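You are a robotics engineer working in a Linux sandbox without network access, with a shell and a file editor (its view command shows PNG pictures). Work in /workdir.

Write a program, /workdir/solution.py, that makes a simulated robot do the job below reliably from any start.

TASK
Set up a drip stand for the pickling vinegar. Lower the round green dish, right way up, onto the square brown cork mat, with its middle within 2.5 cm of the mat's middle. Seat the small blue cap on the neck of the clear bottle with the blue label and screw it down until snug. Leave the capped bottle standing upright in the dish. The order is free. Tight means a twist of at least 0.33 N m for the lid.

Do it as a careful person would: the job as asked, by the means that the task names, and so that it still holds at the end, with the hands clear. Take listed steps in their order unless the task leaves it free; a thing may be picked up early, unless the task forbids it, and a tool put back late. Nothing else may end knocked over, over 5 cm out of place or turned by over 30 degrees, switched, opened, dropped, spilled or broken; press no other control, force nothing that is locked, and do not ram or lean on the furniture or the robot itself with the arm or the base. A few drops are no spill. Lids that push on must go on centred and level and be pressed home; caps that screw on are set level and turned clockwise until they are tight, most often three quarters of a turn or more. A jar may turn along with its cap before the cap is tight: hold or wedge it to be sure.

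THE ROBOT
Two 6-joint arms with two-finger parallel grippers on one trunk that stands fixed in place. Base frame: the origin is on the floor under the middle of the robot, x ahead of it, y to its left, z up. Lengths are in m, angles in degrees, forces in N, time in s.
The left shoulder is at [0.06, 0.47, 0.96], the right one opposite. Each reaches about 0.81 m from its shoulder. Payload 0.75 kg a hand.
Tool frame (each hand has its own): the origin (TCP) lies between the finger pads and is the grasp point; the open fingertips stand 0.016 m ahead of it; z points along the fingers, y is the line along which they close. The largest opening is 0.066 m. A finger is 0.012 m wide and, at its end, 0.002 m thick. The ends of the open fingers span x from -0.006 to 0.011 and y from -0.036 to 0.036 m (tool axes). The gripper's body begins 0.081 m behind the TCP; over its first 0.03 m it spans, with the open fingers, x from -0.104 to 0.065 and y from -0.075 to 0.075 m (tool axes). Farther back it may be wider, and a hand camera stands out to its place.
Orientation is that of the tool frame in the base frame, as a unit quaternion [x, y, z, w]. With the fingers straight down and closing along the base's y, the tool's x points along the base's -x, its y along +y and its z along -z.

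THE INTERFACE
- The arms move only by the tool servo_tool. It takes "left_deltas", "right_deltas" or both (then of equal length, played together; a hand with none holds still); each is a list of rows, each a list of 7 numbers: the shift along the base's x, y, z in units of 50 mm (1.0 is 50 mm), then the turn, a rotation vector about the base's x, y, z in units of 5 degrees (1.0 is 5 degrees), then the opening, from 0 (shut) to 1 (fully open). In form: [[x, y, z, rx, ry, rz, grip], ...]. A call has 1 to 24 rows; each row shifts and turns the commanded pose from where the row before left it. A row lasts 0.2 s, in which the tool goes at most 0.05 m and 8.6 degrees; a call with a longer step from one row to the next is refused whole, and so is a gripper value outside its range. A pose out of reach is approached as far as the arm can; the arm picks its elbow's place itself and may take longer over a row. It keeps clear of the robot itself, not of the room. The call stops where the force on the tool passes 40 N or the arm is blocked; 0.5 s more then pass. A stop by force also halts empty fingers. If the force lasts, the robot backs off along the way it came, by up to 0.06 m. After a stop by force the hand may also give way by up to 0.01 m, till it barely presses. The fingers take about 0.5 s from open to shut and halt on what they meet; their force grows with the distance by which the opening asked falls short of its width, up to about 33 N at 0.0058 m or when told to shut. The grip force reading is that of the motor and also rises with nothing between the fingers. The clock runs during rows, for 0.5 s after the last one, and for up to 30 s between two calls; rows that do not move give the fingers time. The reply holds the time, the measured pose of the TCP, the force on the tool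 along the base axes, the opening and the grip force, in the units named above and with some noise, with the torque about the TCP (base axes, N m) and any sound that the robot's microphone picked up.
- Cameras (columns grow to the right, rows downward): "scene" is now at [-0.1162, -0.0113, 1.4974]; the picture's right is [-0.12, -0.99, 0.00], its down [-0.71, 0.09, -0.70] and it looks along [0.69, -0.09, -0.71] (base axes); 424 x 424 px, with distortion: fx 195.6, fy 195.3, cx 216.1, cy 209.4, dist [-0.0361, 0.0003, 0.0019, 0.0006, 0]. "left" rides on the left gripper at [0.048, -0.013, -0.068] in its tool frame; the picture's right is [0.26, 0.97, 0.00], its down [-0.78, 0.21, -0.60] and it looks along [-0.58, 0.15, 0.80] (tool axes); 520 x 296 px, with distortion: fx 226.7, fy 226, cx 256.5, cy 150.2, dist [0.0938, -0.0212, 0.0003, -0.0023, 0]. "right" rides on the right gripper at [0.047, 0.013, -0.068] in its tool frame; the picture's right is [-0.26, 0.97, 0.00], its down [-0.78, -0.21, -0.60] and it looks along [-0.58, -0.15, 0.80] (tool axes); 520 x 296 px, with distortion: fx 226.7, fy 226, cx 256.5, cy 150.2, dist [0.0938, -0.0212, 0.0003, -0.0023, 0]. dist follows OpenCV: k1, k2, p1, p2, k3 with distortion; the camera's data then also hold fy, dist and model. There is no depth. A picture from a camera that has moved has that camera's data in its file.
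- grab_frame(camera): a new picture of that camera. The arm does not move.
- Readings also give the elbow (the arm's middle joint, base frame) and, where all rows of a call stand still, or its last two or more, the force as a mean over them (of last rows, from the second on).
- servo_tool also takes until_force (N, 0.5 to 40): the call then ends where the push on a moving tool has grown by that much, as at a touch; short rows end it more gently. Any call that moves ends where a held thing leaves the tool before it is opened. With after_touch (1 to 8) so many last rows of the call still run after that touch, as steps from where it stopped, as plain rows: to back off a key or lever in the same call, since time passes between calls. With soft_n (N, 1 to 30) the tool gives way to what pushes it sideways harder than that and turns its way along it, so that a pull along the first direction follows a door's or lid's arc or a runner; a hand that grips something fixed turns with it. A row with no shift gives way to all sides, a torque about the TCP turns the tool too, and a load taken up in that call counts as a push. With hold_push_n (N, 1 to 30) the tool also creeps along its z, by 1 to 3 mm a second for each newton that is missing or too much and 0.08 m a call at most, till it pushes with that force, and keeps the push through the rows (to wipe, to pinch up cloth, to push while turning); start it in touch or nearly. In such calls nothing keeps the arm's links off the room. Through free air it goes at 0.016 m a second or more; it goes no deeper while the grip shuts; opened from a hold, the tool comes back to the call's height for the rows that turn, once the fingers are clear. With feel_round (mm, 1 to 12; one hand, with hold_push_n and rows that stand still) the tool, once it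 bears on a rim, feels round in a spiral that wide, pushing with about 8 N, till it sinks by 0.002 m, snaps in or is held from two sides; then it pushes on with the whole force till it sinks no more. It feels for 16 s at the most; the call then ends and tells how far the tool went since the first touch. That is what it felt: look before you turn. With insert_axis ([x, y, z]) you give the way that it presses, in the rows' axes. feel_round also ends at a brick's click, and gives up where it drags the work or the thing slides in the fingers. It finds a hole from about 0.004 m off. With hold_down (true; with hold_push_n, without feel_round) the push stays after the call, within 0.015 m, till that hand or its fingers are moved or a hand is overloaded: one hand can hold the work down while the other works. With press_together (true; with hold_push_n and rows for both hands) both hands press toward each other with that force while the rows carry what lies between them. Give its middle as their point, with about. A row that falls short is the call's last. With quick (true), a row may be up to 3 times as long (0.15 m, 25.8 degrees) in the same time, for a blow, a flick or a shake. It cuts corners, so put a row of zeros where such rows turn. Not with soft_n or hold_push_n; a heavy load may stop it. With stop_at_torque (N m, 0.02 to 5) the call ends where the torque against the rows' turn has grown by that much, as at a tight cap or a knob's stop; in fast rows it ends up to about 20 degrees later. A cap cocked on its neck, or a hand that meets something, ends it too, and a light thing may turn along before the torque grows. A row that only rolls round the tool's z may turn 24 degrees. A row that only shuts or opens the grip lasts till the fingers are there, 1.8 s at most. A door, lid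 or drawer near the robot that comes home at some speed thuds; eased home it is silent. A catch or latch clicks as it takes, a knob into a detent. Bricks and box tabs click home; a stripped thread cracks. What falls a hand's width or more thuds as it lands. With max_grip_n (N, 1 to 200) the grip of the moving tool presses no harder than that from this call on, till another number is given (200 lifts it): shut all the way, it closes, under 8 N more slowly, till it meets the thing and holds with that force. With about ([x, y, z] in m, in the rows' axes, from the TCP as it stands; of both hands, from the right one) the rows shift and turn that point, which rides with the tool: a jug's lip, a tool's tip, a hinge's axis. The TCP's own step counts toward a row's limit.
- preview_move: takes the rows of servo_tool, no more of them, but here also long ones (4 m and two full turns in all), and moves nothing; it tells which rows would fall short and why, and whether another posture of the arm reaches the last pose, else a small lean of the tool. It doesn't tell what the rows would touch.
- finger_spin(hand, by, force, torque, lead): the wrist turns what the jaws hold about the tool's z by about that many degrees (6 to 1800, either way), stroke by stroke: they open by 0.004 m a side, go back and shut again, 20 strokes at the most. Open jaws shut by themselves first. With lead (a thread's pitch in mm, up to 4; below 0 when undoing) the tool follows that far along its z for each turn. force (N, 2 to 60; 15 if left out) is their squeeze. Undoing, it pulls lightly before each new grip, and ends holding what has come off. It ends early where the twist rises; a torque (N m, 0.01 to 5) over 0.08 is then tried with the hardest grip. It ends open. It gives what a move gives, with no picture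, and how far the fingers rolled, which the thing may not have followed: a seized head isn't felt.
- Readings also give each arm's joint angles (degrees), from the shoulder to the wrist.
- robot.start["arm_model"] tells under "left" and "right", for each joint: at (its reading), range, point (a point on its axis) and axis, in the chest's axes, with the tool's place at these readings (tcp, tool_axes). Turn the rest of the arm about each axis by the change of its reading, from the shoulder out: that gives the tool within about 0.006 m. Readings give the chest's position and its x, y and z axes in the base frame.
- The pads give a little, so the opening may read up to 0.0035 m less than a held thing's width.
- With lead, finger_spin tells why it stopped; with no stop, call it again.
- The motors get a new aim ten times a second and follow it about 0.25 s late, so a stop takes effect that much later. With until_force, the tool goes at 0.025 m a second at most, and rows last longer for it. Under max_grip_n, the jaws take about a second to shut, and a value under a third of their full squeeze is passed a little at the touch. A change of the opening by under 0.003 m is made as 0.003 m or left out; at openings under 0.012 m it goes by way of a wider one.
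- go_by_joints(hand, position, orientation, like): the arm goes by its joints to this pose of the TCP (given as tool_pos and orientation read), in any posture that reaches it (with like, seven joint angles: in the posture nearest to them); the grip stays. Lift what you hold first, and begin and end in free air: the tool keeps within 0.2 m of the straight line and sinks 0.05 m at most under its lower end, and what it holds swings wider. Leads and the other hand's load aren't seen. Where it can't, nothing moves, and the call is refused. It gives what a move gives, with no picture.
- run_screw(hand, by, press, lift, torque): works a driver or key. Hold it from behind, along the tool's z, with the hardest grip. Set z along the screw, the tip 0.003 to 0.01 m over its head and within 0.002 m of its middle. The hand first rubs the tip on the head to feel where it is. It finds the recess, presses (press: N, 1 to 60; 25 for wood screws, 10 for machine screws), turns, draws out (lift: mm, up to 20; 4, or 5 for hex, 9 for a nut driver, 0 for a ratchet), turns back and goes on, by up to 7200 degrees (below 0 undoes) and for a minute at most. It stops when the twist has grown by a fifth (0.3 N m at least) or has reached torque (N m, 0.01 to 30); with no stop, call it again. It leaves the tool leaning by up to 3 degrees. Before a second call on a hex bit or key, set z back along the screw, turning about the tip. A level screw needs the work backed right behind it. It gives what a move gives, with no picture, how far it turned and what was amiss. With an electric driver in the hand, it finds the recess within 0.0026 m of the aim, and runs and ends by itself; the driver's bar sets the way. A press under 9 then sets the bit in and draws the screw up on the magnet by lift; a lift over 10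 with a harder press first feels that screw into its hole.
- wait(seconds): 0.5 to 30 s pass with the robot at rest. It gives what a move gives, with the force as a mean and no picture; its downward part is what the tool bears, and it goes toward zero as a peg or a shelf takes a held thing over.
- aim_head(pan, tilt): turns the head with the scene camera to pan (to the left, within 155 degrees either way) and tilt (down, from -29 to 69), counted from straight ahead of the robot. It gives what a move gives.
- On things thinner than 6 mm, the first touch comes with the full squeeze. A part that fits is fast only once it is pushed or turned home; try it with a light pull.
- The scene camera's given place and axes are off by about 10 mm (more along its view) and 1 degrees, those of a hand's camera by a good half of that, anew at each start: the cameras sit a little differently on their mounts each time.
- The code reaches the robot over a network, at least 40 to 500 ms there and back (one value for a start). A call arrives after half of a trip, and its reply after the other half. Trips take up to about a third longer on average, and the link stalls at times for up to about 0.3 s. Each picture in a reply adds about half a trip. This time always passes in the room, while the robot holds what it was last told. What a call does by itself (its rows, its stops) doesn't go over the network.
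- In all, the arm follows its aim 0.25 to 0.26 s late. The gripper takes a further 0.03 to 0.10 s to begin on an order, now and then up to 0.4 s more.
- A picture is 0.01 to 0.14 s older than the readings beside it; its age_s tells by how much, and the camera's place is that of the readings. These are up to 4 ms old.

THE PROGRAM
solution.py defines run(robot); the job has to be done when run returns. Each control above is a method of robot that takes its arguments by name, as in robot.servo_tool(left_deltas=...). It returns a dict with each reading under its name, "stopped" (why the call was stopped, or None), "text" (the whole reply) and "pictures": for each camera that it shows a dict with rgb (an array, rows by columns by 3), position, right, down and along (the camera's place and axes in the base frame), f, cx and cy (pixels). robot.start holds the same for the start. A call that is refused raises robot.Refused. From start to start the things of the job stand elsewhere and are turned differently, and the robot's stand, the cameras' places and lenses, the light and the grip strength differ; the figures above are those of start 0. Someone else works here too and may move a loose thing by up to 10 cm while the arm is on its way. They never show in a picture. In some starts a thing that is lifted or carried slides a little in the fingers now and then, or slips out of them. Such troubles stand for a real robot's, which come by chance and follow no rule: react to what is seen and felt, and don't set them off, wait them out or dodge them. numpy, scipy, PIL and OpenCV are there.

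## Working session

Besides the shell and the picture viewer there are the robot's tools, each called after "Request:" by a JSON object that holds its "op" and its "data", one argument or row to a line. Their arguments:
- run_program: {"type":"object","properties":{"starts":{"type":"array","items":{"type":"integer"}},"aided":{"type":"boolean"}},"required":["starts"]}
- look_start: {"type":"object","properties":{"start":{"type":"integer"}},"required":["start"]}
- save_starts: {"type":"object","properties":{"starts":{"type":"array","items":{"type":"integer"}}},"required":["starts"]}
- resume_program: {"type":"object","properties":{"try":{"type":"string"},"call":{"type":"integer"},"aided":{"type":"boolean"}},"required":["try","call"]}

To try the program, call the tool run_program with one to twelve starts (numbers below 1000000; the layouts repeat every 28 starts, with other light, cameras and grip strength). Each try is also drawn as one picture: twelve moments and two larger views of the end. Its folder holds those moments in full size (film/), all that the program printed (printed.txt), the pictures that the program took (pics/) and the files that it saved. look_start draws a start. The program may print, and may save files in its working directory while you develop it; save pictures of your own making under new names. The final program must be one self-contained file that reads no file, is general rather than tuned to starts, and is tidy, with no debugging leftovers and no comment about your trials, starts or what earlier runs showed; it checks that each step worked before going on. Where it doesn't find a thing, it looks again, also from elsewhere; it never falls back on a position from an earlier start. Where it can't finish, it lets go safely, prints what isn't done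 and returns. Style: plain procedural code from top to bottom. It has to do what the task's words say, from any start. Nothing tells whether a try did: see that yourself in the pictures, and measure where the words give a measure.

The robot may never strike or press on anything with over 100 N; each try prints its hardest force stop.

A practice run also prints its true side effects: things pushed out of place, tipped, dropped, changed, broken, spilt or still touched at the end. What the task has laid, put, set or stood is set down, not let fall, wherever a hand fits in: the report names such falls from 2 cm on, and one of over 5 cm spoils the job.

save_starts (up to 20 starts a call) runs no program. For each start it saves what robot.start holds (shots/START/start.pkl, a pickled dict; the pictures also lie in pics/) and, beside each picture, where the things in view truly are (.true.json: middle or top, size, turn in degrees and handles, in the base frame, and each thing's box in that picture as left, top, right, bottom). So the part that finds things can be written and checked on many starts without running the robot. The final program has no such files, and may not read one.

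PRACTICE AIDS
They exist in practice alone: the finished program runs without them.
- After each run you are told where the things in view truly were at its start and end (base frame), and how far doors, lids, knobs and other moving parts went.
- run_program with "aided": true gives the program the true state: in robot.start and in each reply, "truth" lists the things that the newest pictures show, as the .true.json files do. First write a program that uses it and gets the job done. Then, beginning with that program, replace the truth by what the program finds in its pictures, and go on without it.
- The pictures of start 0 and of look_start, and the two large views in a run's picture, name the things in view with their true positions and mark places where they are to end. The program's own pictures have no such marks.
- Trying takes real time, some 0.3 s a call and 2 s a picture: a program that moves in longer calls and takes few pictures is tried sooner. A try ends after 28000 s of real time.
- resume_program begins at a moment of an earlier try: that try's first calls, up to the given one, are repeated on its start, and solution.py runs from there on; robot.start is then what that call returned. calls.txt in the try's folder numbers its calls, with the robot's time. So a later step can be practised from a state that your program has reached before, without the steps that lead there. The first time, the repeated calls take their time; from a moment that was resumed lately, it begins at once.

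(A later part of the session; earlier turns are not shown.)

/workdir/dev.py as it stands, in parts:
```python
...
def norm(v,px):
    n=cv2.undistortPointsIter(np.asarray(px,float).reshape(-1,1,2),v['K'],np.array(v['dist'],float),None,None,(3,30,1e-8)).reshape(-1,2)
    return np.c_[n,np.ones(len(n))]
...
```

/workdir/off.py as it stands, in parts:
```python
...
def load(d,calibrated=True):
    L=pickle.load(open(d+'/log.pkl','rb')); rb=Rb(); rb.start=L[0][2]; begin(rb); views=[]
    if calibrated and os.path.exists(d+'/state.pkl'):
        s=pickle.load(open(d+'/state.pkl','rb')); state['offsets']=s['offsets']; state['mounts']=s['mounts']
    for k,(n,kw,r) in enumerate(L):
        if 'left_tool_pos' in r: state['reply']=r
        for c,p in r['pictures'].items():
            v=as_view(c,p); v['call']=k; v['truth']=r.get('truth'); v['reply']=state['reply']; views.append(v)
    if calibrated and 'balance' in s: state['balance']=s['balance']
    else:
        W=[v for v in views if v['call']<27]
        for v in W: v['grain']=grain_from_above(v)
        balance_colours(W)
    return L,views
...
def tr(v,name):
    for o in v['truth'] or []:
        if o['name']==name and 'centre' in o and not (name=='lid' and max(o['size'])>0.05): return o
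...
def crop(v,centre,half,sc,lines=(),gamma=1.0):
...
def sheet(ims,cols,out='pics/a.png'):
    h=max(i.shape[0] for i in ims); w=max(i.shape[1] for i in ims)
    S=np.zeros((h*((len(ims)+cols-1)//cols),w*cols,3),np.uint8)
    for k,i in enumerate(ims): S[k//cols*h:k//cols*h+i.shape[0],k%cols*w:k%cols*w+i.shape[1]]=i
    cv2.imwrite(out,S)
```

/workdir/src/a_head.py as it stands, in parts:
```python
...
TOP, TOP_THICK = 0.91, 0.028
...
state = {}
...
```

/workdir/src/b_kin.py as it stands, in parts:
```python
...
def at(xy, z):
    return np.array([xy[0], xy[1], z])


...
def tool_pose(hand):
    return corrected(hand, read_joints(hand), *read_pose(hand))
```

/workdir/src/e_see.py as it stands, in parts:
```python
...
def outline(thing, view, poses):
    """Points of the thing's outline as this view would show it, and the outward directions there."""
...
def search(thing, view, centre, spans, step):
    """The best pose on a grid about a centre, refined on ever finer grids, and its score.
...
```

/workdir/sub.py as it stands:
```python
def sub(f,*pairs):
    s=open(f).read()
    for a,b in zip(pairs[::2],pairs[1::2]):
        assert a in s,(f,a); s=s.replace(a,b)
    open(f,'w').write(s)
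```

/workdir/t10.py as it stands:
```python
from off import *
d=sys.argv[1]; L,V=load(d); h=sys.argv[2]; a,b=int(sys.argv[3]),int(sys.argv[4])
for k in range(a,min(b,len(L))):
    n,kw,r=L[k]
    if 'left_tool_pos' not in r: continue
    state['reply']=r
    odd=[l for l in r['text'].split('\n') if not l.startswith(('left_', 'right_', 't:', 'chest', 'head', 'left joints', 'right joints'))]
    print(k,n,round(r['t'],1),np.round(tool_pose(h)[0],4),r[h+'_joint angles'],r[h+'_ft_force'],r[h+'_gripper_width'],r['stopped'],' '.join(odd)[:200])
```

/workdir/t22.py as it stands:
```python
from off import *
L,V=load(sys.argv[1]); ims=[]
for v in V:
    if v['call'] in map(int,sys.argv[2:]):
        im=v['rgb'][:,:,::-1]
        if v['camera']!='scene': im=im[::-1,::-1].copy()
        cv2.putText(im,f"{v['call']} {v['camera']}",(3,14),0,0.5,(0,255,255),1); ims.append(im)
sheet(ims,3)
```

```bash
cd /workdir && cat runs/019_start17/notes.txt | cut -c1-170 | head -90; ls runs
```

```text
[0] > calibrate
[27] see open bottle scene [0.35 0.17 0.91] fit 0.24 err [4. 3.] tilt 0 foot 0.91
[28] see mat scene [0.4173 0.0082 0.91  ] fit 0.76 err [-1.7  1.2] tilt 0 foot 0.91
[29] see cap scene None fit 0.15 true [0.42, 0.22, 0.919]
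[32] see cap left [0.4202 0.2231 0.91  ] fit 0.25 err [0.2 3.1] tilt 0 foot 0.91
[34] PLAN edge 0.291 W [0.34  0.216 0.91 ] 0.378 0.7409
[34] PARK [0.45 0.32 0.91]
[34] > park_cap
[34] > take_cap
[41] see cap left [0.4202 0.2222 0.91  ] fit 0.48 err [0.2 2.2] tilt 0 foot 0.91
[48] see cap left [0.4198 0.2218 0.91  ] fit 0.50 err [-0.2  1.8] tilt 0 foot 0.91
[48] > grasp left cap
[49]    width 0.0302 32.6
[57] > set_down left
[67] > take_bottle left open bottle
[69] see open bottle scene [0.35 0.17 0.91] fit 0.24 err [4. 3.] tilt 0 foot 0.91
[75] see ring left [0.34 0.17 0.91] fit 0.17 err [-6.  3.] tilt 0 foot 0.91
[79] see ring left [0.3423 0.1693 0.91  ] fit 0.26 err [-3.7  2.3] tilt 0 foot 0.91
[79] > grasp left bottle
[80]    width 0.0263 32.9
[80] > carry_bottle
[88] > set_down left
[101] see open bottle scene [0.348  0.2193 0.91  ] fit 0.20 err [1.  6.3] tilt 0 foot 0.91
[101] > take_cap
[109] see cap left [0.4496 0.3213 0.91  ] fit 0.43 err [0.6 2.3] tilt 0 foot 0.91
[117] see cap left [0.45   0.3209 0.91  ] fit 0.38 err [1.  1.9] tilt 0 foot 0.91
[117] > grasp left cap
[118]    width 0.0299 32.9
[121] in hand [ 0.7 -0.7 17.4] fit 0.48 err [-0.9  3.1  1.9] tilt 0
[123] > take_bottle right open bottle
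[125] see open bottle scene [0.349 0.218 0.91 ] fit 0.23 err [2. 5.] tilt 0 foot 0.91
[131] see ring right [0.34   0.2103 0.91  ] fit 0.49 err [-7.  -2.7] tilt 0 foot 0.91
[135] see ring right [0.3403 0.2103 0.91  ] fit 0.46 err [-6.7 -2.7] tilt 0 foot 0.91
[142] see ring right [0.34  0.211 0.91 ] fit 0.40 err [-7. -2.] tilt 0 foot 0.91
[142] > grasp right bottle
[143]    width 0.0475 32.6
[143] > seat_cap
[149] see ring left [0.3473 0.2177 0.91  ] fit 0.41 err [0.3 3.7] tilt 0 foot 0.91
[150] in hand [ 1.3 -0.8 15.4] fit 0.48 err [1.8 2.2 5.2] tilt 0
[159]    STOP stopped in row 6 (left hand): the force on the tool passed its limit at 40 N (the readings are from after the  the left tool went since the first touch: [0.
[162] in hand [ 0.9 -0.3 15.9] fit 0.45 err [1.  1.7 4.4] tilt 4
[170]    STOP stopped in row 6 (left hand): the force on the tool passed its limit at 40 N (the readings are from after the  the left tool went since the first touch: [0.
[173] in hand [ 0.8 -0.4 16.1] fit 0.45 err [0.9 2.5 4.3] tilt 5
[181]    STOP stopped in row 6 (left hand): the force on the tool passed its limit at 40 N (the readings are from after the  the left tool went since the first touch: [0.
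[183] !! SETBACK in seat_cap the cap does not go on the neck
[183] > let_go
[196] > set_down left
[229] > set_down right
[242] see open bottle scene [0.341 0.196 0.91 ] fit 0.27 err [2. 3.] tilt 0 foot 0.91
[243] see mat scene [0.4176 0.0082 0.91  ] fit 0.76 err [-1.4  1.2] tilt 0 foot 0.91
[244] see cap scene [0.4527 0.3227 0.91  ] fit 0.59 err [2.7 2.7] tilt 0 foot 0.91
[245] PLAN edge 0.291 W [0.341 0.196 0.91 ] 0.3925 0.7229
[246] see open bottle scene [0.341 0.196 0.91 ] fit 0.27 err [2. 3.] tilt 0 foot 0.91
[246] > take_cap
[252] see cap left [0.4513 0.3218 0.91  ] fit 0.46 err [1.3 1.8] tilt 0 foot 0.91
[259] see cap left [0.4518 0.3218 0.91  ] fit 0.46 err [1.8 1.8] tilt 0 foot 0.91
[259] > grasp left cap
[260]    width 0.0304 32.6
[263] in hand [ 1.1 -0.8 17.6] fit 0.55 err [-1.1  1.8  2.1] tilt 1
[265] > take_bottle right open bottle
[267] see open bottle scene [0.341 0.197 0.91 ] fit 0.28 err [2. 4.] tilt 0 foot 0.91
[273] see ring right [0.3323 0.1907 0.91  ] fit 0.47 err [-6.7 -2.3] tilt 0 foot 0.91
[277] see ring right [0.3317 0.191  0.91  ] fit 0.45 err [-7.3 -2. ] tilt 0 foot 0.91
[282] see ring right [0.3323 0.191  0.91  ] fit 0.38 err [-6.7 -2. ] tilt 0 foot 0.91
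[282] > grasp right bottle
[283]    width 0.0472 32.5
[283] > seat_cap
[289] see ring left [0.3383 0.198  0.91  ] fit 0.42 err [0.3 4. ] tilt 0 foot 0.91
[290] in hand [ 1.9 -0.8 15.8] fit 0.47 err [1.4 2.3 5.3] tilt 0
[299]    STOP stopped in row 6 (left hand): it sank and bears again, or is held from two sides; the commanded pose is now th the left tool went since the first touch: [0.
[302] in hand [ 5.2 -1.2 12.3] fit 0.46 err [ 3.6 -0.8  8.3] tilt 11
[318]    STOP stopped in row 6 (left hand): it sank and bears again, or is held from two sides; the commanded pose is now th the left tool went since the first touch: [0.
[321] in hand [-2.6 -0.4 21.9] fit 0.36 err [-0.8  5.  -3.3] tilt 31
[329]    STOP stopped in row 6 (left hand): the force on the tool passed its limit at 40 N (the readings are from after the  the left tool went since the first touch: [-0
[331] !! SETBACK in seat_cap the cap does not go on the neck
[331] > let_go
[343] > set_down left
[378] > set_down right
003_start0
004_start0
004_start1
004_start2
004_start3
004_start5
004_start6
005_start12
006_start12
007_start12
008_start12
009_start12
010_start12
011_start12
012_start12
013_start12
014_start12
015_start12
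016_start12
017_start12
018_start0
018_start4
019_start14
019_start17
019_start21
019_start7
019_start8
019_start9
```

```bash
cd /workdir && python3 t10.py runs/019_start17 left 143 184 | cut -c1-420; python3 - <<'E'
import pickle
L=pickle.load(open('/workdir/runs/019_start17/log.pkl','rb'))
for k in (149,150,157,158,160,161,162,168,171,182):
    for o in L[k][2].get('truth') or []:
        if o['name'] in('lid','condiment bottle') and 'centre' in o: print(k,o['name'],o['centre'],o.get('tilt'),o.get('foot_top_z'))
print(L[159][2]['text'])
E
```

```text
143 servo_tool 205.1 [0.4519 0.3203 1.2045] [18.9, 13.7, 0.0, 43.0, 5.7, 112.2, -14.8] [6.4, -0.7, 9.6] 0.0299 None 
144 servo_tool 210.7 [0.3805 0.2645 1.2061] [31.6, 8.2, 0.0, 50.1, 3.6, 115.3, 79.5] [19.8, -10.9, 19.8] 0.0299 None 
145 servo_tool 215.8 [0.3081 0.2361 1.2031] [41.4, 1.7, 0.0, 59.3, 5.3, 116.5, 165.7] [15.4, -12.1, 17.3] 0.0299 None 
146 servo_tool 217.0 [0.3249 0.2234 1.1883] [41.1, 5.8, 0.0, 57.1, 5.3, 116.0, 165.8] [-14.1, 11.0, -16.9] 0.0299 None 
147 servo_tool 218.0 [0.3372 0.2167 1.181 ] [40.7, 8.6, 0.0, 54.8, 5.1, 116.0, 164.8] [-15.7, 11.3, -17.6] 0.0299 None 
148 servo_tool 218.9 [0.3373 0.2169 1.1837] [40.7, 8.7, 0.0, 54.1, 5.0, 116.4, 164.8] [-12.4, 12.4, -17.2] 0.0299 None 
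151 servo_tool 220.7 [0.3463 0.2179 1.1738] [39.6, 9.3, 0.0, 55.3, 5.1, 114.9, 163.9] [1.7, -2.0, 9.2] 0.0299 None 
152 servo_tool 221.7 [0.3474 0.2178 1.1693] [39.4, 9.3, 0.0, 56.3, 5.3, 114.3, 163.8] [14.8, -13.2, 15.7] 0.0299 None 
153 servo_tool 222.7 [0.3472 0.2179 1.1682] [39.4, 9.3, 0.0, 56.5, 5.2, 114.2, 163.9] [-2.7, 2.5, -6.9] 0.0299 None 
154 servo_tool 223.7 [0.3469 0.2179 1.1639] [39.5, 8.3, 0.0, 58.8, 5.2, 112.4, 163.8] [17.8, -13.8, 15.3] 0.0299 None 
155 servo_tool 224.6 [0.3463 0.2185 1.1638] [39.5, 8.0, 0.0, 59.2, 5.2, 112.2, 163.8] [17.9, -12.9, 16.5] 0.0299 None 
156 servo_tool 225.6 [0.3461 0.2185 1.1638] [39.5, 8.0, 0.0, 59.3, 5.2, 112.1, 163.9] [4.5, -2.8, 4.4] 0.0299 None 
159 servo_tool 232.7 [0.3485 0.217  1.1632] [39.5, 6.0, 0.0, 62.2, 5.0, 107.9, 163.4] [-1.5, 1.5, -0.3] 0.0298 stopped in row 6 (left hand): the force on the tool passed its limit at 40 N (the readings are from after the stop); the commanded pose is now the measured one the left tool went since the first touch: [0.0028, -0.0016, -0.0006] stops so far: 1, the hardest at 40 N stopped in row 6 (left hand): the force on 
163 servo_tool 234.9 [0.3472 0.2177 1.1723] [39.5, 9.7, 0.0, 55.2, 5.1, 115.0, 163.6] [-15.6, 12.2, -17.1] 0.0298 None stops so far: 1, the hardest at 40 N
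164 servo_tool 235.9 [0.3467 0.2178 1.1728] [39.5, 9.9, 0.0, 54.8, 5.2, 115.6, 163.7] [-9.1, 6.9, -13.2] 0.0298 None stops so far: 1, the hardest at 40 N
165 servo_tool 236.8 [0.3485 0.2172 1.1639] [39.5, 8.5, 0.0, 58.5, 5.1, 112.1, 164.1] [16.8, -15.0, 16.7] 0.0298 None stops so far: 1, the hardest at 40 N
166 servo_tool 237.8 [0.3465 0.2179 1.1639] [39.6, 8.4, 0.0, 58.7, 5.1, 112.5, 164.0] [9.9, -8.0, 5.8] 0.0298 None stops so far: 1, the hardest at 40 N
167 servo_tool 238.8 [0.3467 0.2177 1.1639] [39.6, 8.4, 0.0, 58.8, 5.0, 112.4, 163.8] [14.2, -10.3, 16.9] 0.0298 None stops so far: 1, the hardest at 40 N
170 servo_tool 249.2 [0.3484 0.2176 1.1633] [39.3, 5.7, 0.0, 62.6, 5.4, 107.6, 162.6] [-4.7, 6.2, -6.5] 0.0298 stopped in row 6 (left hand): the force on the tool passed its limit at 40 N (the readings are from after the stop); the commanded pose is now the measured one the left tool went since the first touch: [0.002, -0.0003, -0.0004] stops so far: 2, the hardest at 40 N stopped in row 6 (left hand): the force on t
174 servo_tool 251.3 [0.3473 0.2184 1.1723] [39.4, 9.5, 0.0, 55.4, 5.1, 114.9, 163.6] [-14.4, 12.1, -16.9] 0.0298 None stops so far: 2, the hardest at 40 N
175 servo_tool 252.3 [0.3464 0.2189 1.1739] [39.4, 9.6, 0.0, 54.9, 5.1, 115.5, 163.8] [-11.5, 10.2, -17.0] 0.0298 None stops so far: 2, the hardest at 40 N
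176 servo_tool 253.2 [0.3484 0.2164 1.1639] [39.6, 8.8, 0.0, 58.1, 5.1, 112.5, 163.7] [17.4, -13.7, 16.3] 0.0298 None stops so far: 2, the hardest at 40 N
177 servo_tool 254.2 [0.3469 0.2176 1.1639] [39.6, 8.3, 0.0, 58.8, 5.1, 112.2, 164.1] [18.5, -13.7, 16.3] 0.0298 None stops so far: 2, the hardest at 40 N
178 servo_tool 255.2 [0.3468 0.2176 1.1638] [39.6, 8.3, 0.0, 58.9, 5.1, 112.2, 164.1] [7.6, -4.7, 6.4] 0.0298 None stops so far: 2, the hardest at 40 N
181 servo_tool 262.2 [0.3505 0.216  1.1632] [39.5, 6.2, 0.0, 61.8, 4.9, 107.8, 163.5] [-1.6, 1.4, 0.2] 0.0298 stopped in row 6 (left hand): the force on the tool passed its limit at 40 N (the readings are from after the stop); the commanded pose is now the measured one the left tool went since the first touch: [0.0039, -0.0017, -0.0004] stops so far: 3, the hardest at 40 N stopped in row 6 (left hand): the force on t
149 condiment bottle [0.347, 0.214, 1.027] 0 [0.91, 1.143]
149 lid [0.337, 0.214, 1.172] 0 [1.163, 1.181]
150 condiment bottle [0.347, 0.214, 1.027] 0 [0.91, 1.143]
150 lid [0.337, 0.214, 1.172] 0 [1.163, 1.181]
157 condiment bottle [0.347, 0.214, 1.027] 0 [0.91, 1.143]
157 lid [0.346, 0.216, 1.152] 0 [1.143, 1.161]
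158 condiment bottle [0.347, 0.214, 1.027] 0 [0.91, 1.143]
158 lid [0.346, 0.216, 1.152] 0 [1.143, 1.161]
160 condiment bottle [0.349, 0.213, 1.027] 1 [0.91, 1.144]
160 lid [0.349, 0.214, 1.151] 4 [1.141, 1.162]
161 condiment bottle [0.349, 0.213, 1.027] 1 [0.91, 1.144]
161 lid [0.349, 0.214, 1.152] 4 [1.141, 1.162]
162 condiment bottle [0.349, 0.213, 1.027] 1 [0.91, 1.144]
162 lid [0.349, 0.214, 1.152] 4 [1.141, 1.162]
168 condiment bottle [0.349, 0.213, 1.027] 1 [0.91, 1.144]
168 lid [0.347, 0.215, 1.152] 1 [1.143, 1.161]
171 condiment bottle [0.349, 0.213, 1.027] 1 [0.91, 1.144]
171 lid [0.349, 0.214, 1.152] 5 [1.141, 1.162]
182 condiment bottle [0.351, 0.212, 1.027] 2 [0.91, 1.145]
182 lid [0.351, 0.213, 1.152] 5 [1.141, 1.162]
t: 232.7
left_tool_pos: [0.3442, 0.2141, 1.165]
left_orientation: [0.874, -0.482, 0.025, 0.047]
left_ft_force: [-1.5, 1.5, -0.3]
left_mean force: [5.54, -4.3, 17.99]
left_moment: [-0.12, -0.09, 0.04]
left_gripper_width: 0.0298
left_grasp_force: 32.7
left_joint angles: [39.5, 6.0, 0.0, 62.2, 5.0, 107.9, 163.4]
left_elbow: [0.1299, 0.412, 1.252]
right_tool_pos: [0.3693, 0.1972, 1.0811]
right_orientation: [-0.3, 0.525, 0.437, 0.666]
right_ft_force: [-1.5, -4.3, 0.5]
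right_mean force: [-0.09, -0.83, 0.18]
right_moment: [-0.2, -0.01, 0.04]
right_gripper_width: 0.047
right_grasp_force: 31.5
right_joint angles: [65.9, 46.6, 0.0, 61.9, 5.0, -34.2, -1.5]
right_elbow: [0.1661, -0.234, 1.1229]
left joints allow a turn about the tool's z of: [330.0, -10.0]
the left tool went since the first touch: [0.0028, -0.0016, -0.0006]
chest position: [0.0, -0.0001, 0.9601]
chest axes: [[1.0, 0.0, 0.0001], [0.0, 1.0, 0.0001], [-0.0001, -0.0001, 1.0]]
head pan, tilt: [-6.2, 48.2]
stops so far: 1, the hardest at 40 N
stopped in row 6 (left hand): the force on the tool passed its limit at 40 N (the readings are from after the stop); the commanded pose is now the measured one
```

```bash
cd /workdir && python3 t22.py runs/019_start17 149 157 158 160 161 297 298 300 301
```

```text
(no output)
```

View /workdir/pics/a.png

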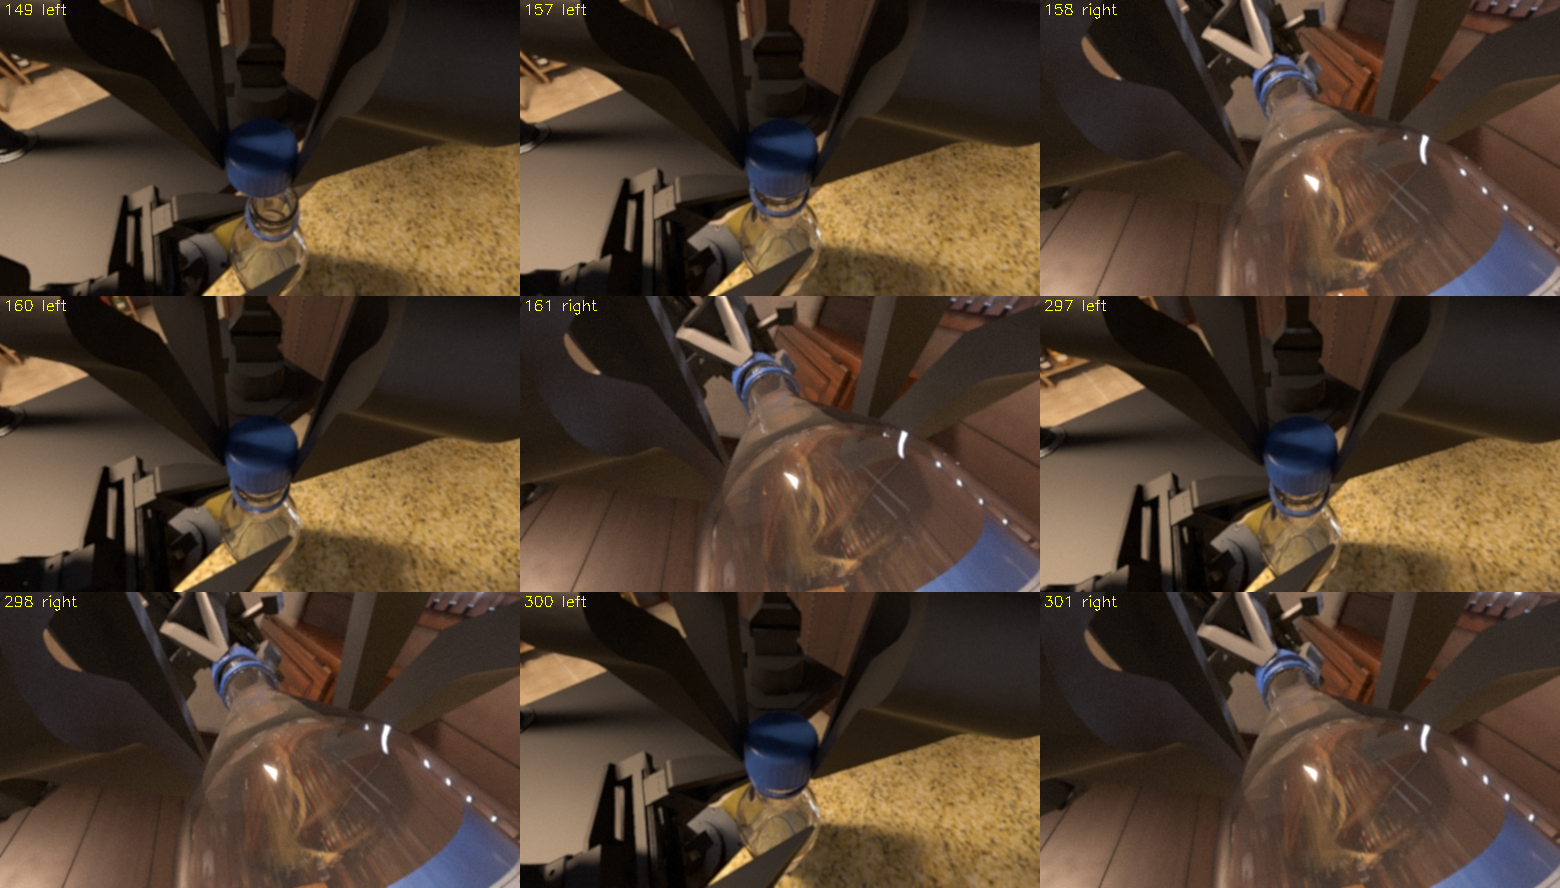

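```bash
cd /workdir && cat > t40.py <<'E'
from off import *
for d in sys.argv[1:]:
    L,V=load(d)
    for k,(n,kw,r) in enumerate(L):
        if 'feel_round' in kw:
            g=lambda r,nm:[o for o in r.get('truth') or [] if o['name']==nm and 'centre' in o and not (nm=='lid' and max(o['size'])>.05)]
            out=f'{d[5:]} {k}'
            for kk in (k-2,k+1):
                c,b=g(L[kk][2],'lid'),g(L[kk][2],'condiment bottle')
                if c and b: out+=f" | off {np.round((np.array(c[0]['centre'])-b[0]['centre'])[:2]*1000)} z {c[0]['centre'][2]} t {c[0]['tilt']} {b[0]['tilt']}"
            went=[l for l in r['text'].split('\n') if 'first touch' in l]
            print(out,went[0][42:] if went else '',(r['stopped'] or '')[30:50],round(r['t']-L[k-1][2]['t'],1),r.get('left_mean force'), np.round(max(np.linalg.norm(L[j][2]['left_ft_force']) for j in range(k-9,k-2) if 'left_ft_force' in L[j][2])))
E
python3 t40.py runs/01[3-9]*
```

```text
numpy/_core/fromnumeric.py:3860: RuntimeWarning: Mean of empty slice.
  return _methods._mean(a, axis=axis, dtype=dtype,
numpy/_core/_methods.py:136: RuntimeWarning: invalid value encountered in divide
  ret = um.true_divide(
Traceback (most recent call last):
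  File "/workdir/t40.py", line 12, in <module>
    print(out,went[0][42:] if went else '',(r['stopped'] or '')[30:50],round(r['t']-L[k-1][2]['t'],1),r.get('left_mean force'), np.round(max(np.linalg.norm(L[j][2]['left_ft_force']) for j in range(k-9,k-2) if 'left_ft_force' in L[j][2])))
                                                                                    ~~~~~~~~~^^^^^
KeyError: 't'
```

```bash
cd /workdir && for s in 7 21; do grep -E 'turn |regrip|STOP' runs/019_start$s/notes.txt | cut -c1-130 | awk 'NR%4==1' | head -24; done; grep -E 'see|in hand' runs/019_start14/notes.txt | cut -c1-120 | head -40
```

```text
[94]    STOP stopped in row 6 (left hand): it sank and bears again, or is held from two sides; the commanded pose is now th the le
[110] turn 228.0 tw 0.01 rise -0.03 z 1.1538 0.0304 0.0476 rel 180.0 byaw 2.0 tilt 1 10 z 1.143 1.027
[118] turn 252.0 tw 0.14 rise -0.01 z 1.1536 0.0304 0.0474 rel 203.0 byaw 1.0 tilt 1 10 z 1.143 1.027
[126] turn 276.0 tw 0.05 rise -0.06 z 1.1537 0.0304 0.0471 rel 227.0 byaw 1.0 tilt 1 10 z 1.143 1.027
[134] turn 300.0 tw -0.05 rise -0.08 z 1.1535 0.0304 0.0469 rel 251.0 byaw 1.0 tilt 1 10 z 1.143 1.027
[142] turn 324.0 tw 0.02 rise -0.06 z 1.1533 0.0304 0.0469 rel 275.0 byaw 1.0 tilt 1 9 z 1.143 1.027
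[158] turn 342.0 tw 0.08 rise 0.00 z 1.1536 0.0304 0.0469 rel 289.0 byaw 0.0 tilt 1 1 z 1.141 1.027
[166] turn 366.0 tw 0.13 rise 0.01 z 1.1534 0.0304 0.0467 rel 313.0 byaw 0.0 tilt 1 1 z 1.14 1.027
[174] turn 390.0 tw 0.07 rise 0.04 z 1.1531 0.0304 0.0465 rel 337.0 byaw 0.0 tilt 1 1 z 1.14 1.027
[182] turn 414.0 tw 0.10 rise 0.03 z 1.1532 0.0304 0.0462 rel 1.0 byaw 0.0 tilt 2 1 z 1.14 1.027
[190] turn 438.0 tw 0.13 rise 0.07 z 1.1537 0.0304 0.0462 rel 24.0 byaw -1.0 tilt 2 2 z 1.141 1.028
[198] turn 462.0 tw 0.00 rise -0.03 z 1.1529 0.0304 0.0458 rel 47.0 byaw -2.0 tilt 2 2 z 1.14 1.028
[206] turn 486.0 tw 0.17 rise 0.06 z 1.1527 0.0304 0.0455 rel 71.0 byaw -2.0 tilt 2 2 z 1.14 1.027
[214] turn 510.0 tw 0.02 rise -0.04 z 1.1523 0.0304 0.0455 rel 95.0 byaw -2.0 tilt 2 2 z 1.139 1.027
[222] turn 534.0 tw 0.08 rise 0.08 z 1.1520 0.0304 0.0455 rel 119.0 byaw -2.0 tilt 2 2 z 1.139 1.027
[228] > regrip
[254] turn 576.0 tw 0.20 rise 0.07 z 1.1530 0.0306 0.0451 rel 160.0 byaw -3.0 tilt 1 1 z 1.138 1.027
[262] turn 588.0 tw 0.40 rise 0.28 z 1.1526 0.0306 0.0449 rel 170.0 byaw -4.0 tilt 1 1 z 1.138 1.027
[270] turn 596.0 tw 0.65 rise 0.52 z 1.1526 0.0306 0.0449 rel 177.0 byaw -4.0 tilt 1 1 z 1.138 1.027
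[174]    STOP stopped in row 6 (left hand): it sank and bears again, or is held from two sides; the commanded pose is now th the l
[190] turn 228.0 tw 0.14 rise -0.03 z 1.1495 0.0304 0.0468 rel 55.0 byaw -118.0 tilt 1 1 z 1.139 1.027
[198] turn 252.0 tw 0.03 rise -0.04 z 1.1499 0.0304 0.0465 rel 79.0 byaw -118.0 tilt 3 3 z 1.139 1.027
[206] turn 276.0 tw 0.20 rise 0.05 z 1.1498 0.0304 0.0462 rel 102.0 byaw -118.0 tilt 3 3 z 1.139 1.028
[214] turn 288.0 tw 0.35 rise 0.24 z 1.1496 0.0304 0.045 rel 108.0 byaw -123.0 tilt 3 3 z 1.138 1.027
[222] turn 296.0 tw 0.55 rise 0.45 z 1.1495 0.0304 0.045 rel 113.0 byaw -124.0 tilt 2 2 z 1.138 1.027
[27] see open bottle scene [0.5967 0.23   0.91  ] fit 0.15 err [-2.3 -3. ] tilt 0 foot 0.91
[28] see mat scene [0.4653 0.0031 0.91  ] fit 0.64 err [-7.7  2.1] tilt 0 foot 0.91
[29] see cap scene [0.466  0.2689 0.91  ] fit 0.45 err [-4.  -1.1] tilt 0 foot 0.91
[32] see open bottle scene [0.5963 0.2337 0.91  ] fit 0.14 err [-2.7  0.7] tilt 0 foot 0.91
[38] see ring left [0.594 0.231 0.91 ] fit 0.24 err [-5. -2.] tilt 0 foot 0.91
[45] see ring left [0.595 0.232 0.91 ] fit 0.22 err [-4. -1.] tilt 0 foot 0.91
[75] see open bottle scene [0.7097 0.0013 0.91  ] fit 0.14 err [ 331.7 -181.7] tilt 0 foot 0.91
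[82] see cap left [0.4633 0.2693 0.91  ] fit 0.42 err [-6.7 -0.7] tilt 0 foot 0.91
[89] see cap left [0.4633 0.2693 0.91  ] fit 0.38 err [-6.7 -0.7] tilt 0 foot 0.91
[93] in hand [-1.2  0.2 20.9] fit 0.42 err [-5.8 -1.5 -1.5] tilt 0
[97] see open bottle scene None fit 0.10 true [0.378, 0.183, 1.026]
[102] see ring right None fit 0.07 true [0.378, 0.183, 1.026]
[113] see open bottle scene [0.3727 0.178  0.91  ] fit 0.15 err [-5.3 -5. ] tilt 0 foot 0.91
[114] see mat scene [0.4653 0.0031 0.91  ] fit 0.64 err [-7.7  2.1] tilt 0 foot 0.91
[115] see cap scene [0.6976 0.152  0.91  ] fit 0.40
[118] see open bottle scene [0.3727 0.179  0.91  ] fit 0.16 err [-5.3 -4. ] tilt 0 foot 0.91
[124] see ring left [0.3743 0.181  0.91  ] fit 0.14 err [-3.7 -2. ] tilt 0 foot 0.91
[132] see ring left [0.3743 0.1817 0.91  ] fit 0.19 err [-3.7 -1.3] tilt 0 foot 0.91
[152] see open bottle scene [0.373 0.227 0.91 ] fit 0.17 err [-5. -3.] tilt 0 foot 0.91
```

```bash
cd /workdir && python3 - <<'E'
from sub import sub
sub('t40.py',"round(r['t']-L[k-1][2]['t'],1),","")
sub('t40.py',"L,V=load(d)","L=pickle.load(open(d+'/log.pkl','rb'))")
E
python3 t40.py runs/01[3-9]* 2>&1 | tail -30; python3 t10.py runs/019_start7 left 82 100 | cut -c1-260
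```

```text
013_start12 9 | off [-2.  3.] z 1.152 t 2 0 | off [-1.  3.] z 1.152 t 3 0 [0.0003, 0.0001, -0.0001] the force on the too [-0.15, -0.02, 18.9] 30.0
014_start12 20 | off [0. 1.] z 1.158 t 0 0 | off [-1.  0.] z 1.141 t 0 0 [-0.0022, 0.0014, -0.0011] the force on the too [3.2, -4.23, 16.98] 28.0
015_start12 19 | off [-1.  1.] z 1.158 t 1 0 | off [ 0. -1.] z 1.141 t 1 0 [0.0013, -0.0004, -0.0009]  [3.57, -2.21, 15.08] 28.0
016_start12 22 | off [0. 0.] z 1.158 t 0 0 | off [ 1. -2.] z 1.141 t 1 1 [0.0016, -0.0003, -0.0009]  [1.99, -0.35, 14.99] 30.0
017_start12 122 | off [-2.  0.] z 1.156 t 0 0 | off [0. 0.] z 1.14 t 0 0 [-0.0012, 0.0006, -0.0012]  [2.23, -1.2, 15.02] 28.0
018_start0 157 | off [-1.  1.] z 1.152 t 1 0 | off [0. 0.] z 1.141 t 0 0 [0.0001, 0.0002, -0.0004] the force on the too [6.5, -6.03, 17.02] 33.0
018_start4 151 | off [-3. -1.] z 1.154 t 0 1 | off [ 0. -2.] z 1.141 t 1 1 [0.0033, -0.0017, -0.0115] it sank and bears ag [2.88, -2.55, 14.5] 25.0
019_start17 159 | off [-1.  2.] z 1.152 t 0 0 | off [0. 1.] z 1.151 t 4 1 [0.0028, -0.0016, -0.0006] the force on the too [5.54, -4.3, 17.99] 28.0
019_start17 170 | off [-2.  2.] z 1.152 t 1 1 | off [0. 1.] z 1.152 t 5 1 [0.002, -0.0003, -0.0004] the force on the too [3.63, -3.34, 17.79] 28.0
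019_start17 181 | off [-2.  2.] z 1.152 t 1 1 | off [0. 1.] z 1.152 t 5 2 [0.0039, -0.0017, -0.0004] the force on the too [3.51, -3.09, 16.85] 28.0
019_start17 299 | off [-1.  2.] z 1.152 t 0 0 | off [0. 0.] z 1.143 t 11 1 [0.0034, -0.0031, -0.0098] it sank and bears ag [4.45, -3.83, 16.95] 30.0
019_start17 318 | off [-4.  6.] z 1.151 t 9 0 | off [-1.  4.] z 1.145 t 31 0 [0.0026, -0.0022, -0.007] it sank and bears ag [1.11, 1.8, 18.3] 36.0
019_start17 329 | off [0. 0.] z 1.16 t 29 0 | off [ 0. -1.] z 1.157 t 32 1 [-0.0024, 0.001, -0.0001] the force on the too [6.11, -5.75, 16.56] 30.0
019_start21 174 | off [-2.  2.] z 1.154 t 0 0 | off [-1.  0.] z 1.142 t 7 0 [-0.0005, -0.0012, -0.0104] it sank and bears ag [4.99, -4.79, 16.06] 27.0
019_start7 81 | off [-3.  2.] z 1.155 t 0 0 | off [0. 2.] z 1.15 t 12 2 [0.0045, -0.0003, -0.0027]  [2.79, -1.95, 17.47] 27.0
019_start7 94 | off [-3.  1.] z 1.154 t 11 0 | off [-2.  1.] z 1.143 t 12 0 [0.0001, 0.0003, -0.01] it sank and bears ag [11.89, -13.54, 17.27] 28.0
019_start8 121 | off [-2.  3.] z 1.153 t 0 0 | off [-3.  4.] z 1.151 t 3 0 [0.0001, 0.001, -0.0007]  [1.29, -2.41, 16.22] 25.0
019_start8 133 | off [-2.  2.] z 1.153 t 0 0 | off [0. 1.] z 1.151 t 3 1 [0.0034, -0.0005, -0.0007]  [1.98, -2.47, 16.46] 24.0
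019_start8 149 | off [-2.  2.] z 1.154 t 1 0 | off [0. 1.] z 1.141 t 0 0 [0.0033, -0.0015, -0.0114] it sank and bears ag [2.16, -3.16, 15.1] 22.0
019_start9 159 | off [2. 1.] z 1.156 t 0 0 | off [-2.  0.] z 1.141 t 1 1 [-0.0055, -0.0002, -0.0117]  [2.18, -1.25, 13.51] 23.0
85 servo_tool 121.7 [0.3058 0.1731 1.1537] [50.6, 11.6, 0.0, 56.8, 0.0, 115.1, 169.3] [-11.7, 16.2, -15.5] 0.0304 None 
86 servo_tool 122.4 [0.305  0.1732 1.1695] [50.6, 11.0, 0.0, 54.1, 0.1, 115.8, 169.4] [-0.1, 1.2, -8.8] 0.0304 None 
87 servo_tool 123.2 [0.2997 0.1752 1.1752] [51.0, 9.5, 0.0, 55.1, 0.0, 115.2, 169.4] [14.2, -16.6, 16.9] 0.0304 None 
88 servo_tool 124.0 [0.2999 0.1756 1.1736] [50.9, 9.4, 0.0, 55.6, 0.2, 115.1, 169.5] [3.0, -6.5, 10.4] 0.0304 None 
89 servo_tool 124.7 [0.2999 0.1757 1.1734] [50.9, 9.4, 0.0, 55.6, 0.1, 115.0, 169.5] [4.6, -3.1, 4.4] 0.0304 None 
90 servo_tool 125.5 [0.3003 0.1752 1.1661] [50.9, 9.1, 0.0, 57.6, 0.1, 113.8, 169.5] [13.2, -17.3, 14.9] 0.0304 None 
91 servo_tool 126.3 [0.3004 0.1751 1.1646] [50.9, 9.1, 0.0, 58.0, 0.1, 113.4, 169.5] [11.1, -12.5, 12.2] 0.0304 None 
94 servo_tool 129.4 [0.3    0.1757 1.1536] [50.9, 6.7, 0.0, 63.4, 0.0, 108.8, 169.7] [-3.3, 5.1, -6.3] 0.0304 stopped in row 6 (left hand): it sank and bears again, or is held from two sides; the commanded pose is now the measured one the left tool went since 
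97 servo_tool 132.0 [0.3011 0.1763 1.1537] [50.6, 7.8, 0.0, 62.0, 0.3, 110.5, 139.7] [-7.2, 8.8, -7.6] 0.0304 None 
98 servo_tool 134.6 [0.301  0.1766 1.1544] [50.5, 7.8, 0.0, 61.8, 0.4, 110.8, 109.7] [-6.5, 11.3, -14.1] 0.0304 None 
99 servo_tool 136.9 [0.3013 0.1757 1.1552] [50.6, 8.1, 0.0, 61.1, 0.4, 111.2, 80.0] [4.7, -1.6, 4.9] 0.0304 None 
```

```bash
cd /workdir && cat > t41.py <<'E'
from off import *
import warnings; warnings.simplefilter('ignore')
ims=[]
for d in sys.argv[1:]:
    L,V=load(d)
    zin=None
    for k,(n,kw,r) in enumerate(L):
        if n=='servo_tool' and 0.027<r['left_gripper_width']<0.033 and r['left_grasp_force']>25 and L[k-1][0]=='grab_frame' and r['left_tool_pos'][2]<0.95:
            state['reply']=r; zin=tool_pose('left')[0][2]-TOP
        if 'feel_round' in kw and zin:
            for v in [v for v in V if v['camera']=='left' and v['call']<k and v['call']>k-12 and tr(v,'lid')][-3:]:
                state['reply']=v['reply']; P,R=tool_pose('left'); c,b=tr(v,'lid'),tr(v,'condiment bottle')
                if c['tilt']>2: continue
                g=P+R[:,2]*zin
                cp,f=search('cap',v,g,[[.01,0,0,0],[0,.01,0,0]],0.002)
                rp,f2=search('ring',v,at(g,TOP),[[.02,0,0,0],[0,.02,0,0]],0.002)
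                t=np.array(c['centre'])-b['centre']; e=at((cp-rp)[:2]-t[:2],0)@R
                print(d[5:],v['call'],'zin %.1f zerr %.1f'%(zin*1e3,(cp[2]+.009-c['centre'][2])*1e3),'true',np.round(t[:2]*1e3),'err tool',np.round(e[:2]*1e3,1),'inhand',np.round((cp[:3]-P)@R*1e3,1),'%.2f %.2f'%(f,f2))
            ims.append(crop(v,g,65,2.9,[(outline('cap',v,cp[None])[0][0],(0,0,255)),(outline('ring',v,rp[None])[0][0],(0,255,0))],0.7))
sheet(ims[:12],4)
E
python3 t41.py runs/01[7-9]* 2>&1 | tail -50
```

```text
017_start12 120 zin 20.2 zerr 1.5 true [-2.  0.] err tool [ 1.2 -2.1] inhand [ 1.3  0.5 20.2] 0.44 0.23
018_start0 146 zin 20.8 zerr 0.3 true [-5.  4.] err tool [ 1.9 -0.3] inhand [-0.9  0.7 20.7] 0.44 0.36
018_start0 147 zin 20.8 zerr 0.3 true [-5.  4.] err tool [ 1.9 -0.3] inhand [-0.9  0.7 20.7] 0.44 0.36
018_start0 155 zin 20.8 zerr 0.3 true [-1.  1.] err tool [0.7 0.4] inhand [-1.2  0.5 20.8] 0.40 0.28
018_start4 142 zin 21.1 zerr 0.5 true [-3.  4.] err tool [-0.1 -0.7] inhand [-0.   0.5 21.1] 0.45 0.33
018_start4 143 zin 21.1 zerr 0.5 true [-3.  4.] err tool [-0.1 -0.7] inhand [-0.   0.5 21.1] 0.46 0.32
018_start4 149 zin 21.1 zerr 0.0 true [-3. -1.] err tool [ 0.3 -0.2] inhand [ 0.1  0.3 21.1] 0.40 0.27
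019_start17 149 zin 19.7 zerr 0.9 true [-10.   0.] err tool [-1.   0.7] inhand [-1.7  0.2 19.7] 0.35 0.41
019_start17 150 zin 19.7 zerr 0.9 true [-10.   0.] err tool [-0.7  0.6] inhand [-1.4  0.2 19.7] 0.35 0.40
019_start17 157 zin 19.7 zerr 1.1 true [-1.  2.] err tool [-0.3  1. ] inhand [-1.6  0.  19.7] 0.32 0.33
019_start17 168 zin 19.7 zerr 1.2 true [-2.  2.] err tool [-1.1  1.4] inhand [-1.4  0.2 19.7] 0.33 0.36
019_start17 179 zin 19.7 zerr 1.1 true [-2.  2.] err tool [-1.6  1.6] inhand [-1.3 -0.  19.7] 0.33 0.35
019_start17 289 zin 20.3 zerr 0.8 true [-8. -1.] err tool [-0.8  1.1] inhand [-0.7  0.4 20.3] 0.33 0.41
019_start17 290 zin 20.3 zerr 0.8 true [-8. -1.] err tool [-0.8  1.1] inhand [-0.7  0.4 20.3] 0.34 0.42
019_start17 297 zin 20.3 zerr 0.8 true [-1.  2.] err tool [-1.1  1.5] inhand [-1.2  0.3 20.3] 0.32 0.37
019_start21 163 zin 20.4 zerr -0.3 true [-4.  5.] err tool [ 0.6 -0.4] inhand [ 0.2  0.6 20.4] 0.42 0.41
019_start21 164 zin 20.4 zerr -0.3 true [-3.  5.] err tool [0.  0.6] inhand [ 0.2  0.6 20.4] 0.42 0.42
019_start21 172 zin 20.4 zerr 0.2 true [-2.  2.] err tool [ 0.6 -0.2] inhand [ 0.3  0.4 20.4] 0.39 0.33
019_start7 71 zin 20.9 zerr -0.4 true [-3.  4.] err tool [0.2 0.7] inhand [ 0.9  0.7 20.9] 0.44 0.35
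019_start7 72 zin 20.9 zerr -0.4 true [-3.  4.] err tool [0.2 0.7] inhand [ 0.9  0.7 20.9] 0.44 0.35
019_start7 79 zin 20.9 zerr 0.1 true [-3.  2.] err tool [0.6 0.4] inhand [ 0.7  1.1 20.9] 0.40 0.34
019_start8 112 zin 21.2 zerr 0.3 true [-7.  0.] err tool [ 1.3 -0.3] inhand [ 0.1  0.3 21.2] 0.40 0.45
019_start8 113 zin 21.2 zerr 0.3 true [-7.  0.] err tool [ 0.9 -0.1] inhand [-0.1  0.2 21.2] 0.41 0.45
019_start8 119 zin 21.2 zerr 0.1 true [-2.  3.] err tool [0.3 0.2] inhand [-0.1  0.2 21.2] 0.40 0.36
019_start8 131 zin 21.2 zerr 0.1 true [-2.  2.] err tool [0.5 1.2] inhand [ 0.1  0.3 21.2] 0.39 0.39
019_start8 147 zin 21.2 zerr 0.1 true [-2.  2.] err tool [0.4 1.1] inhand [-0.1  0.5 21.2] 0.40 0.39
019_start9 150 zin 20.8 zerr -0.1 true [-4.  8.] err tool [-0.1  1. ] inhand [ 0.   0.8 20.8] 0.44 0.36
019_start9 151 zin 20.8 zerr -0.1 true [-4.  8.] err tool [-0.1  1. ] inhand [ 0.   0.8 20.8] 0.44 0.36
019_start9 157 zin 20.8 zerr 0.0 true [2. 1.] err tool [-0.4  1.6] inhand [ 0.   0.8 20.8] 0.42 0.27
```

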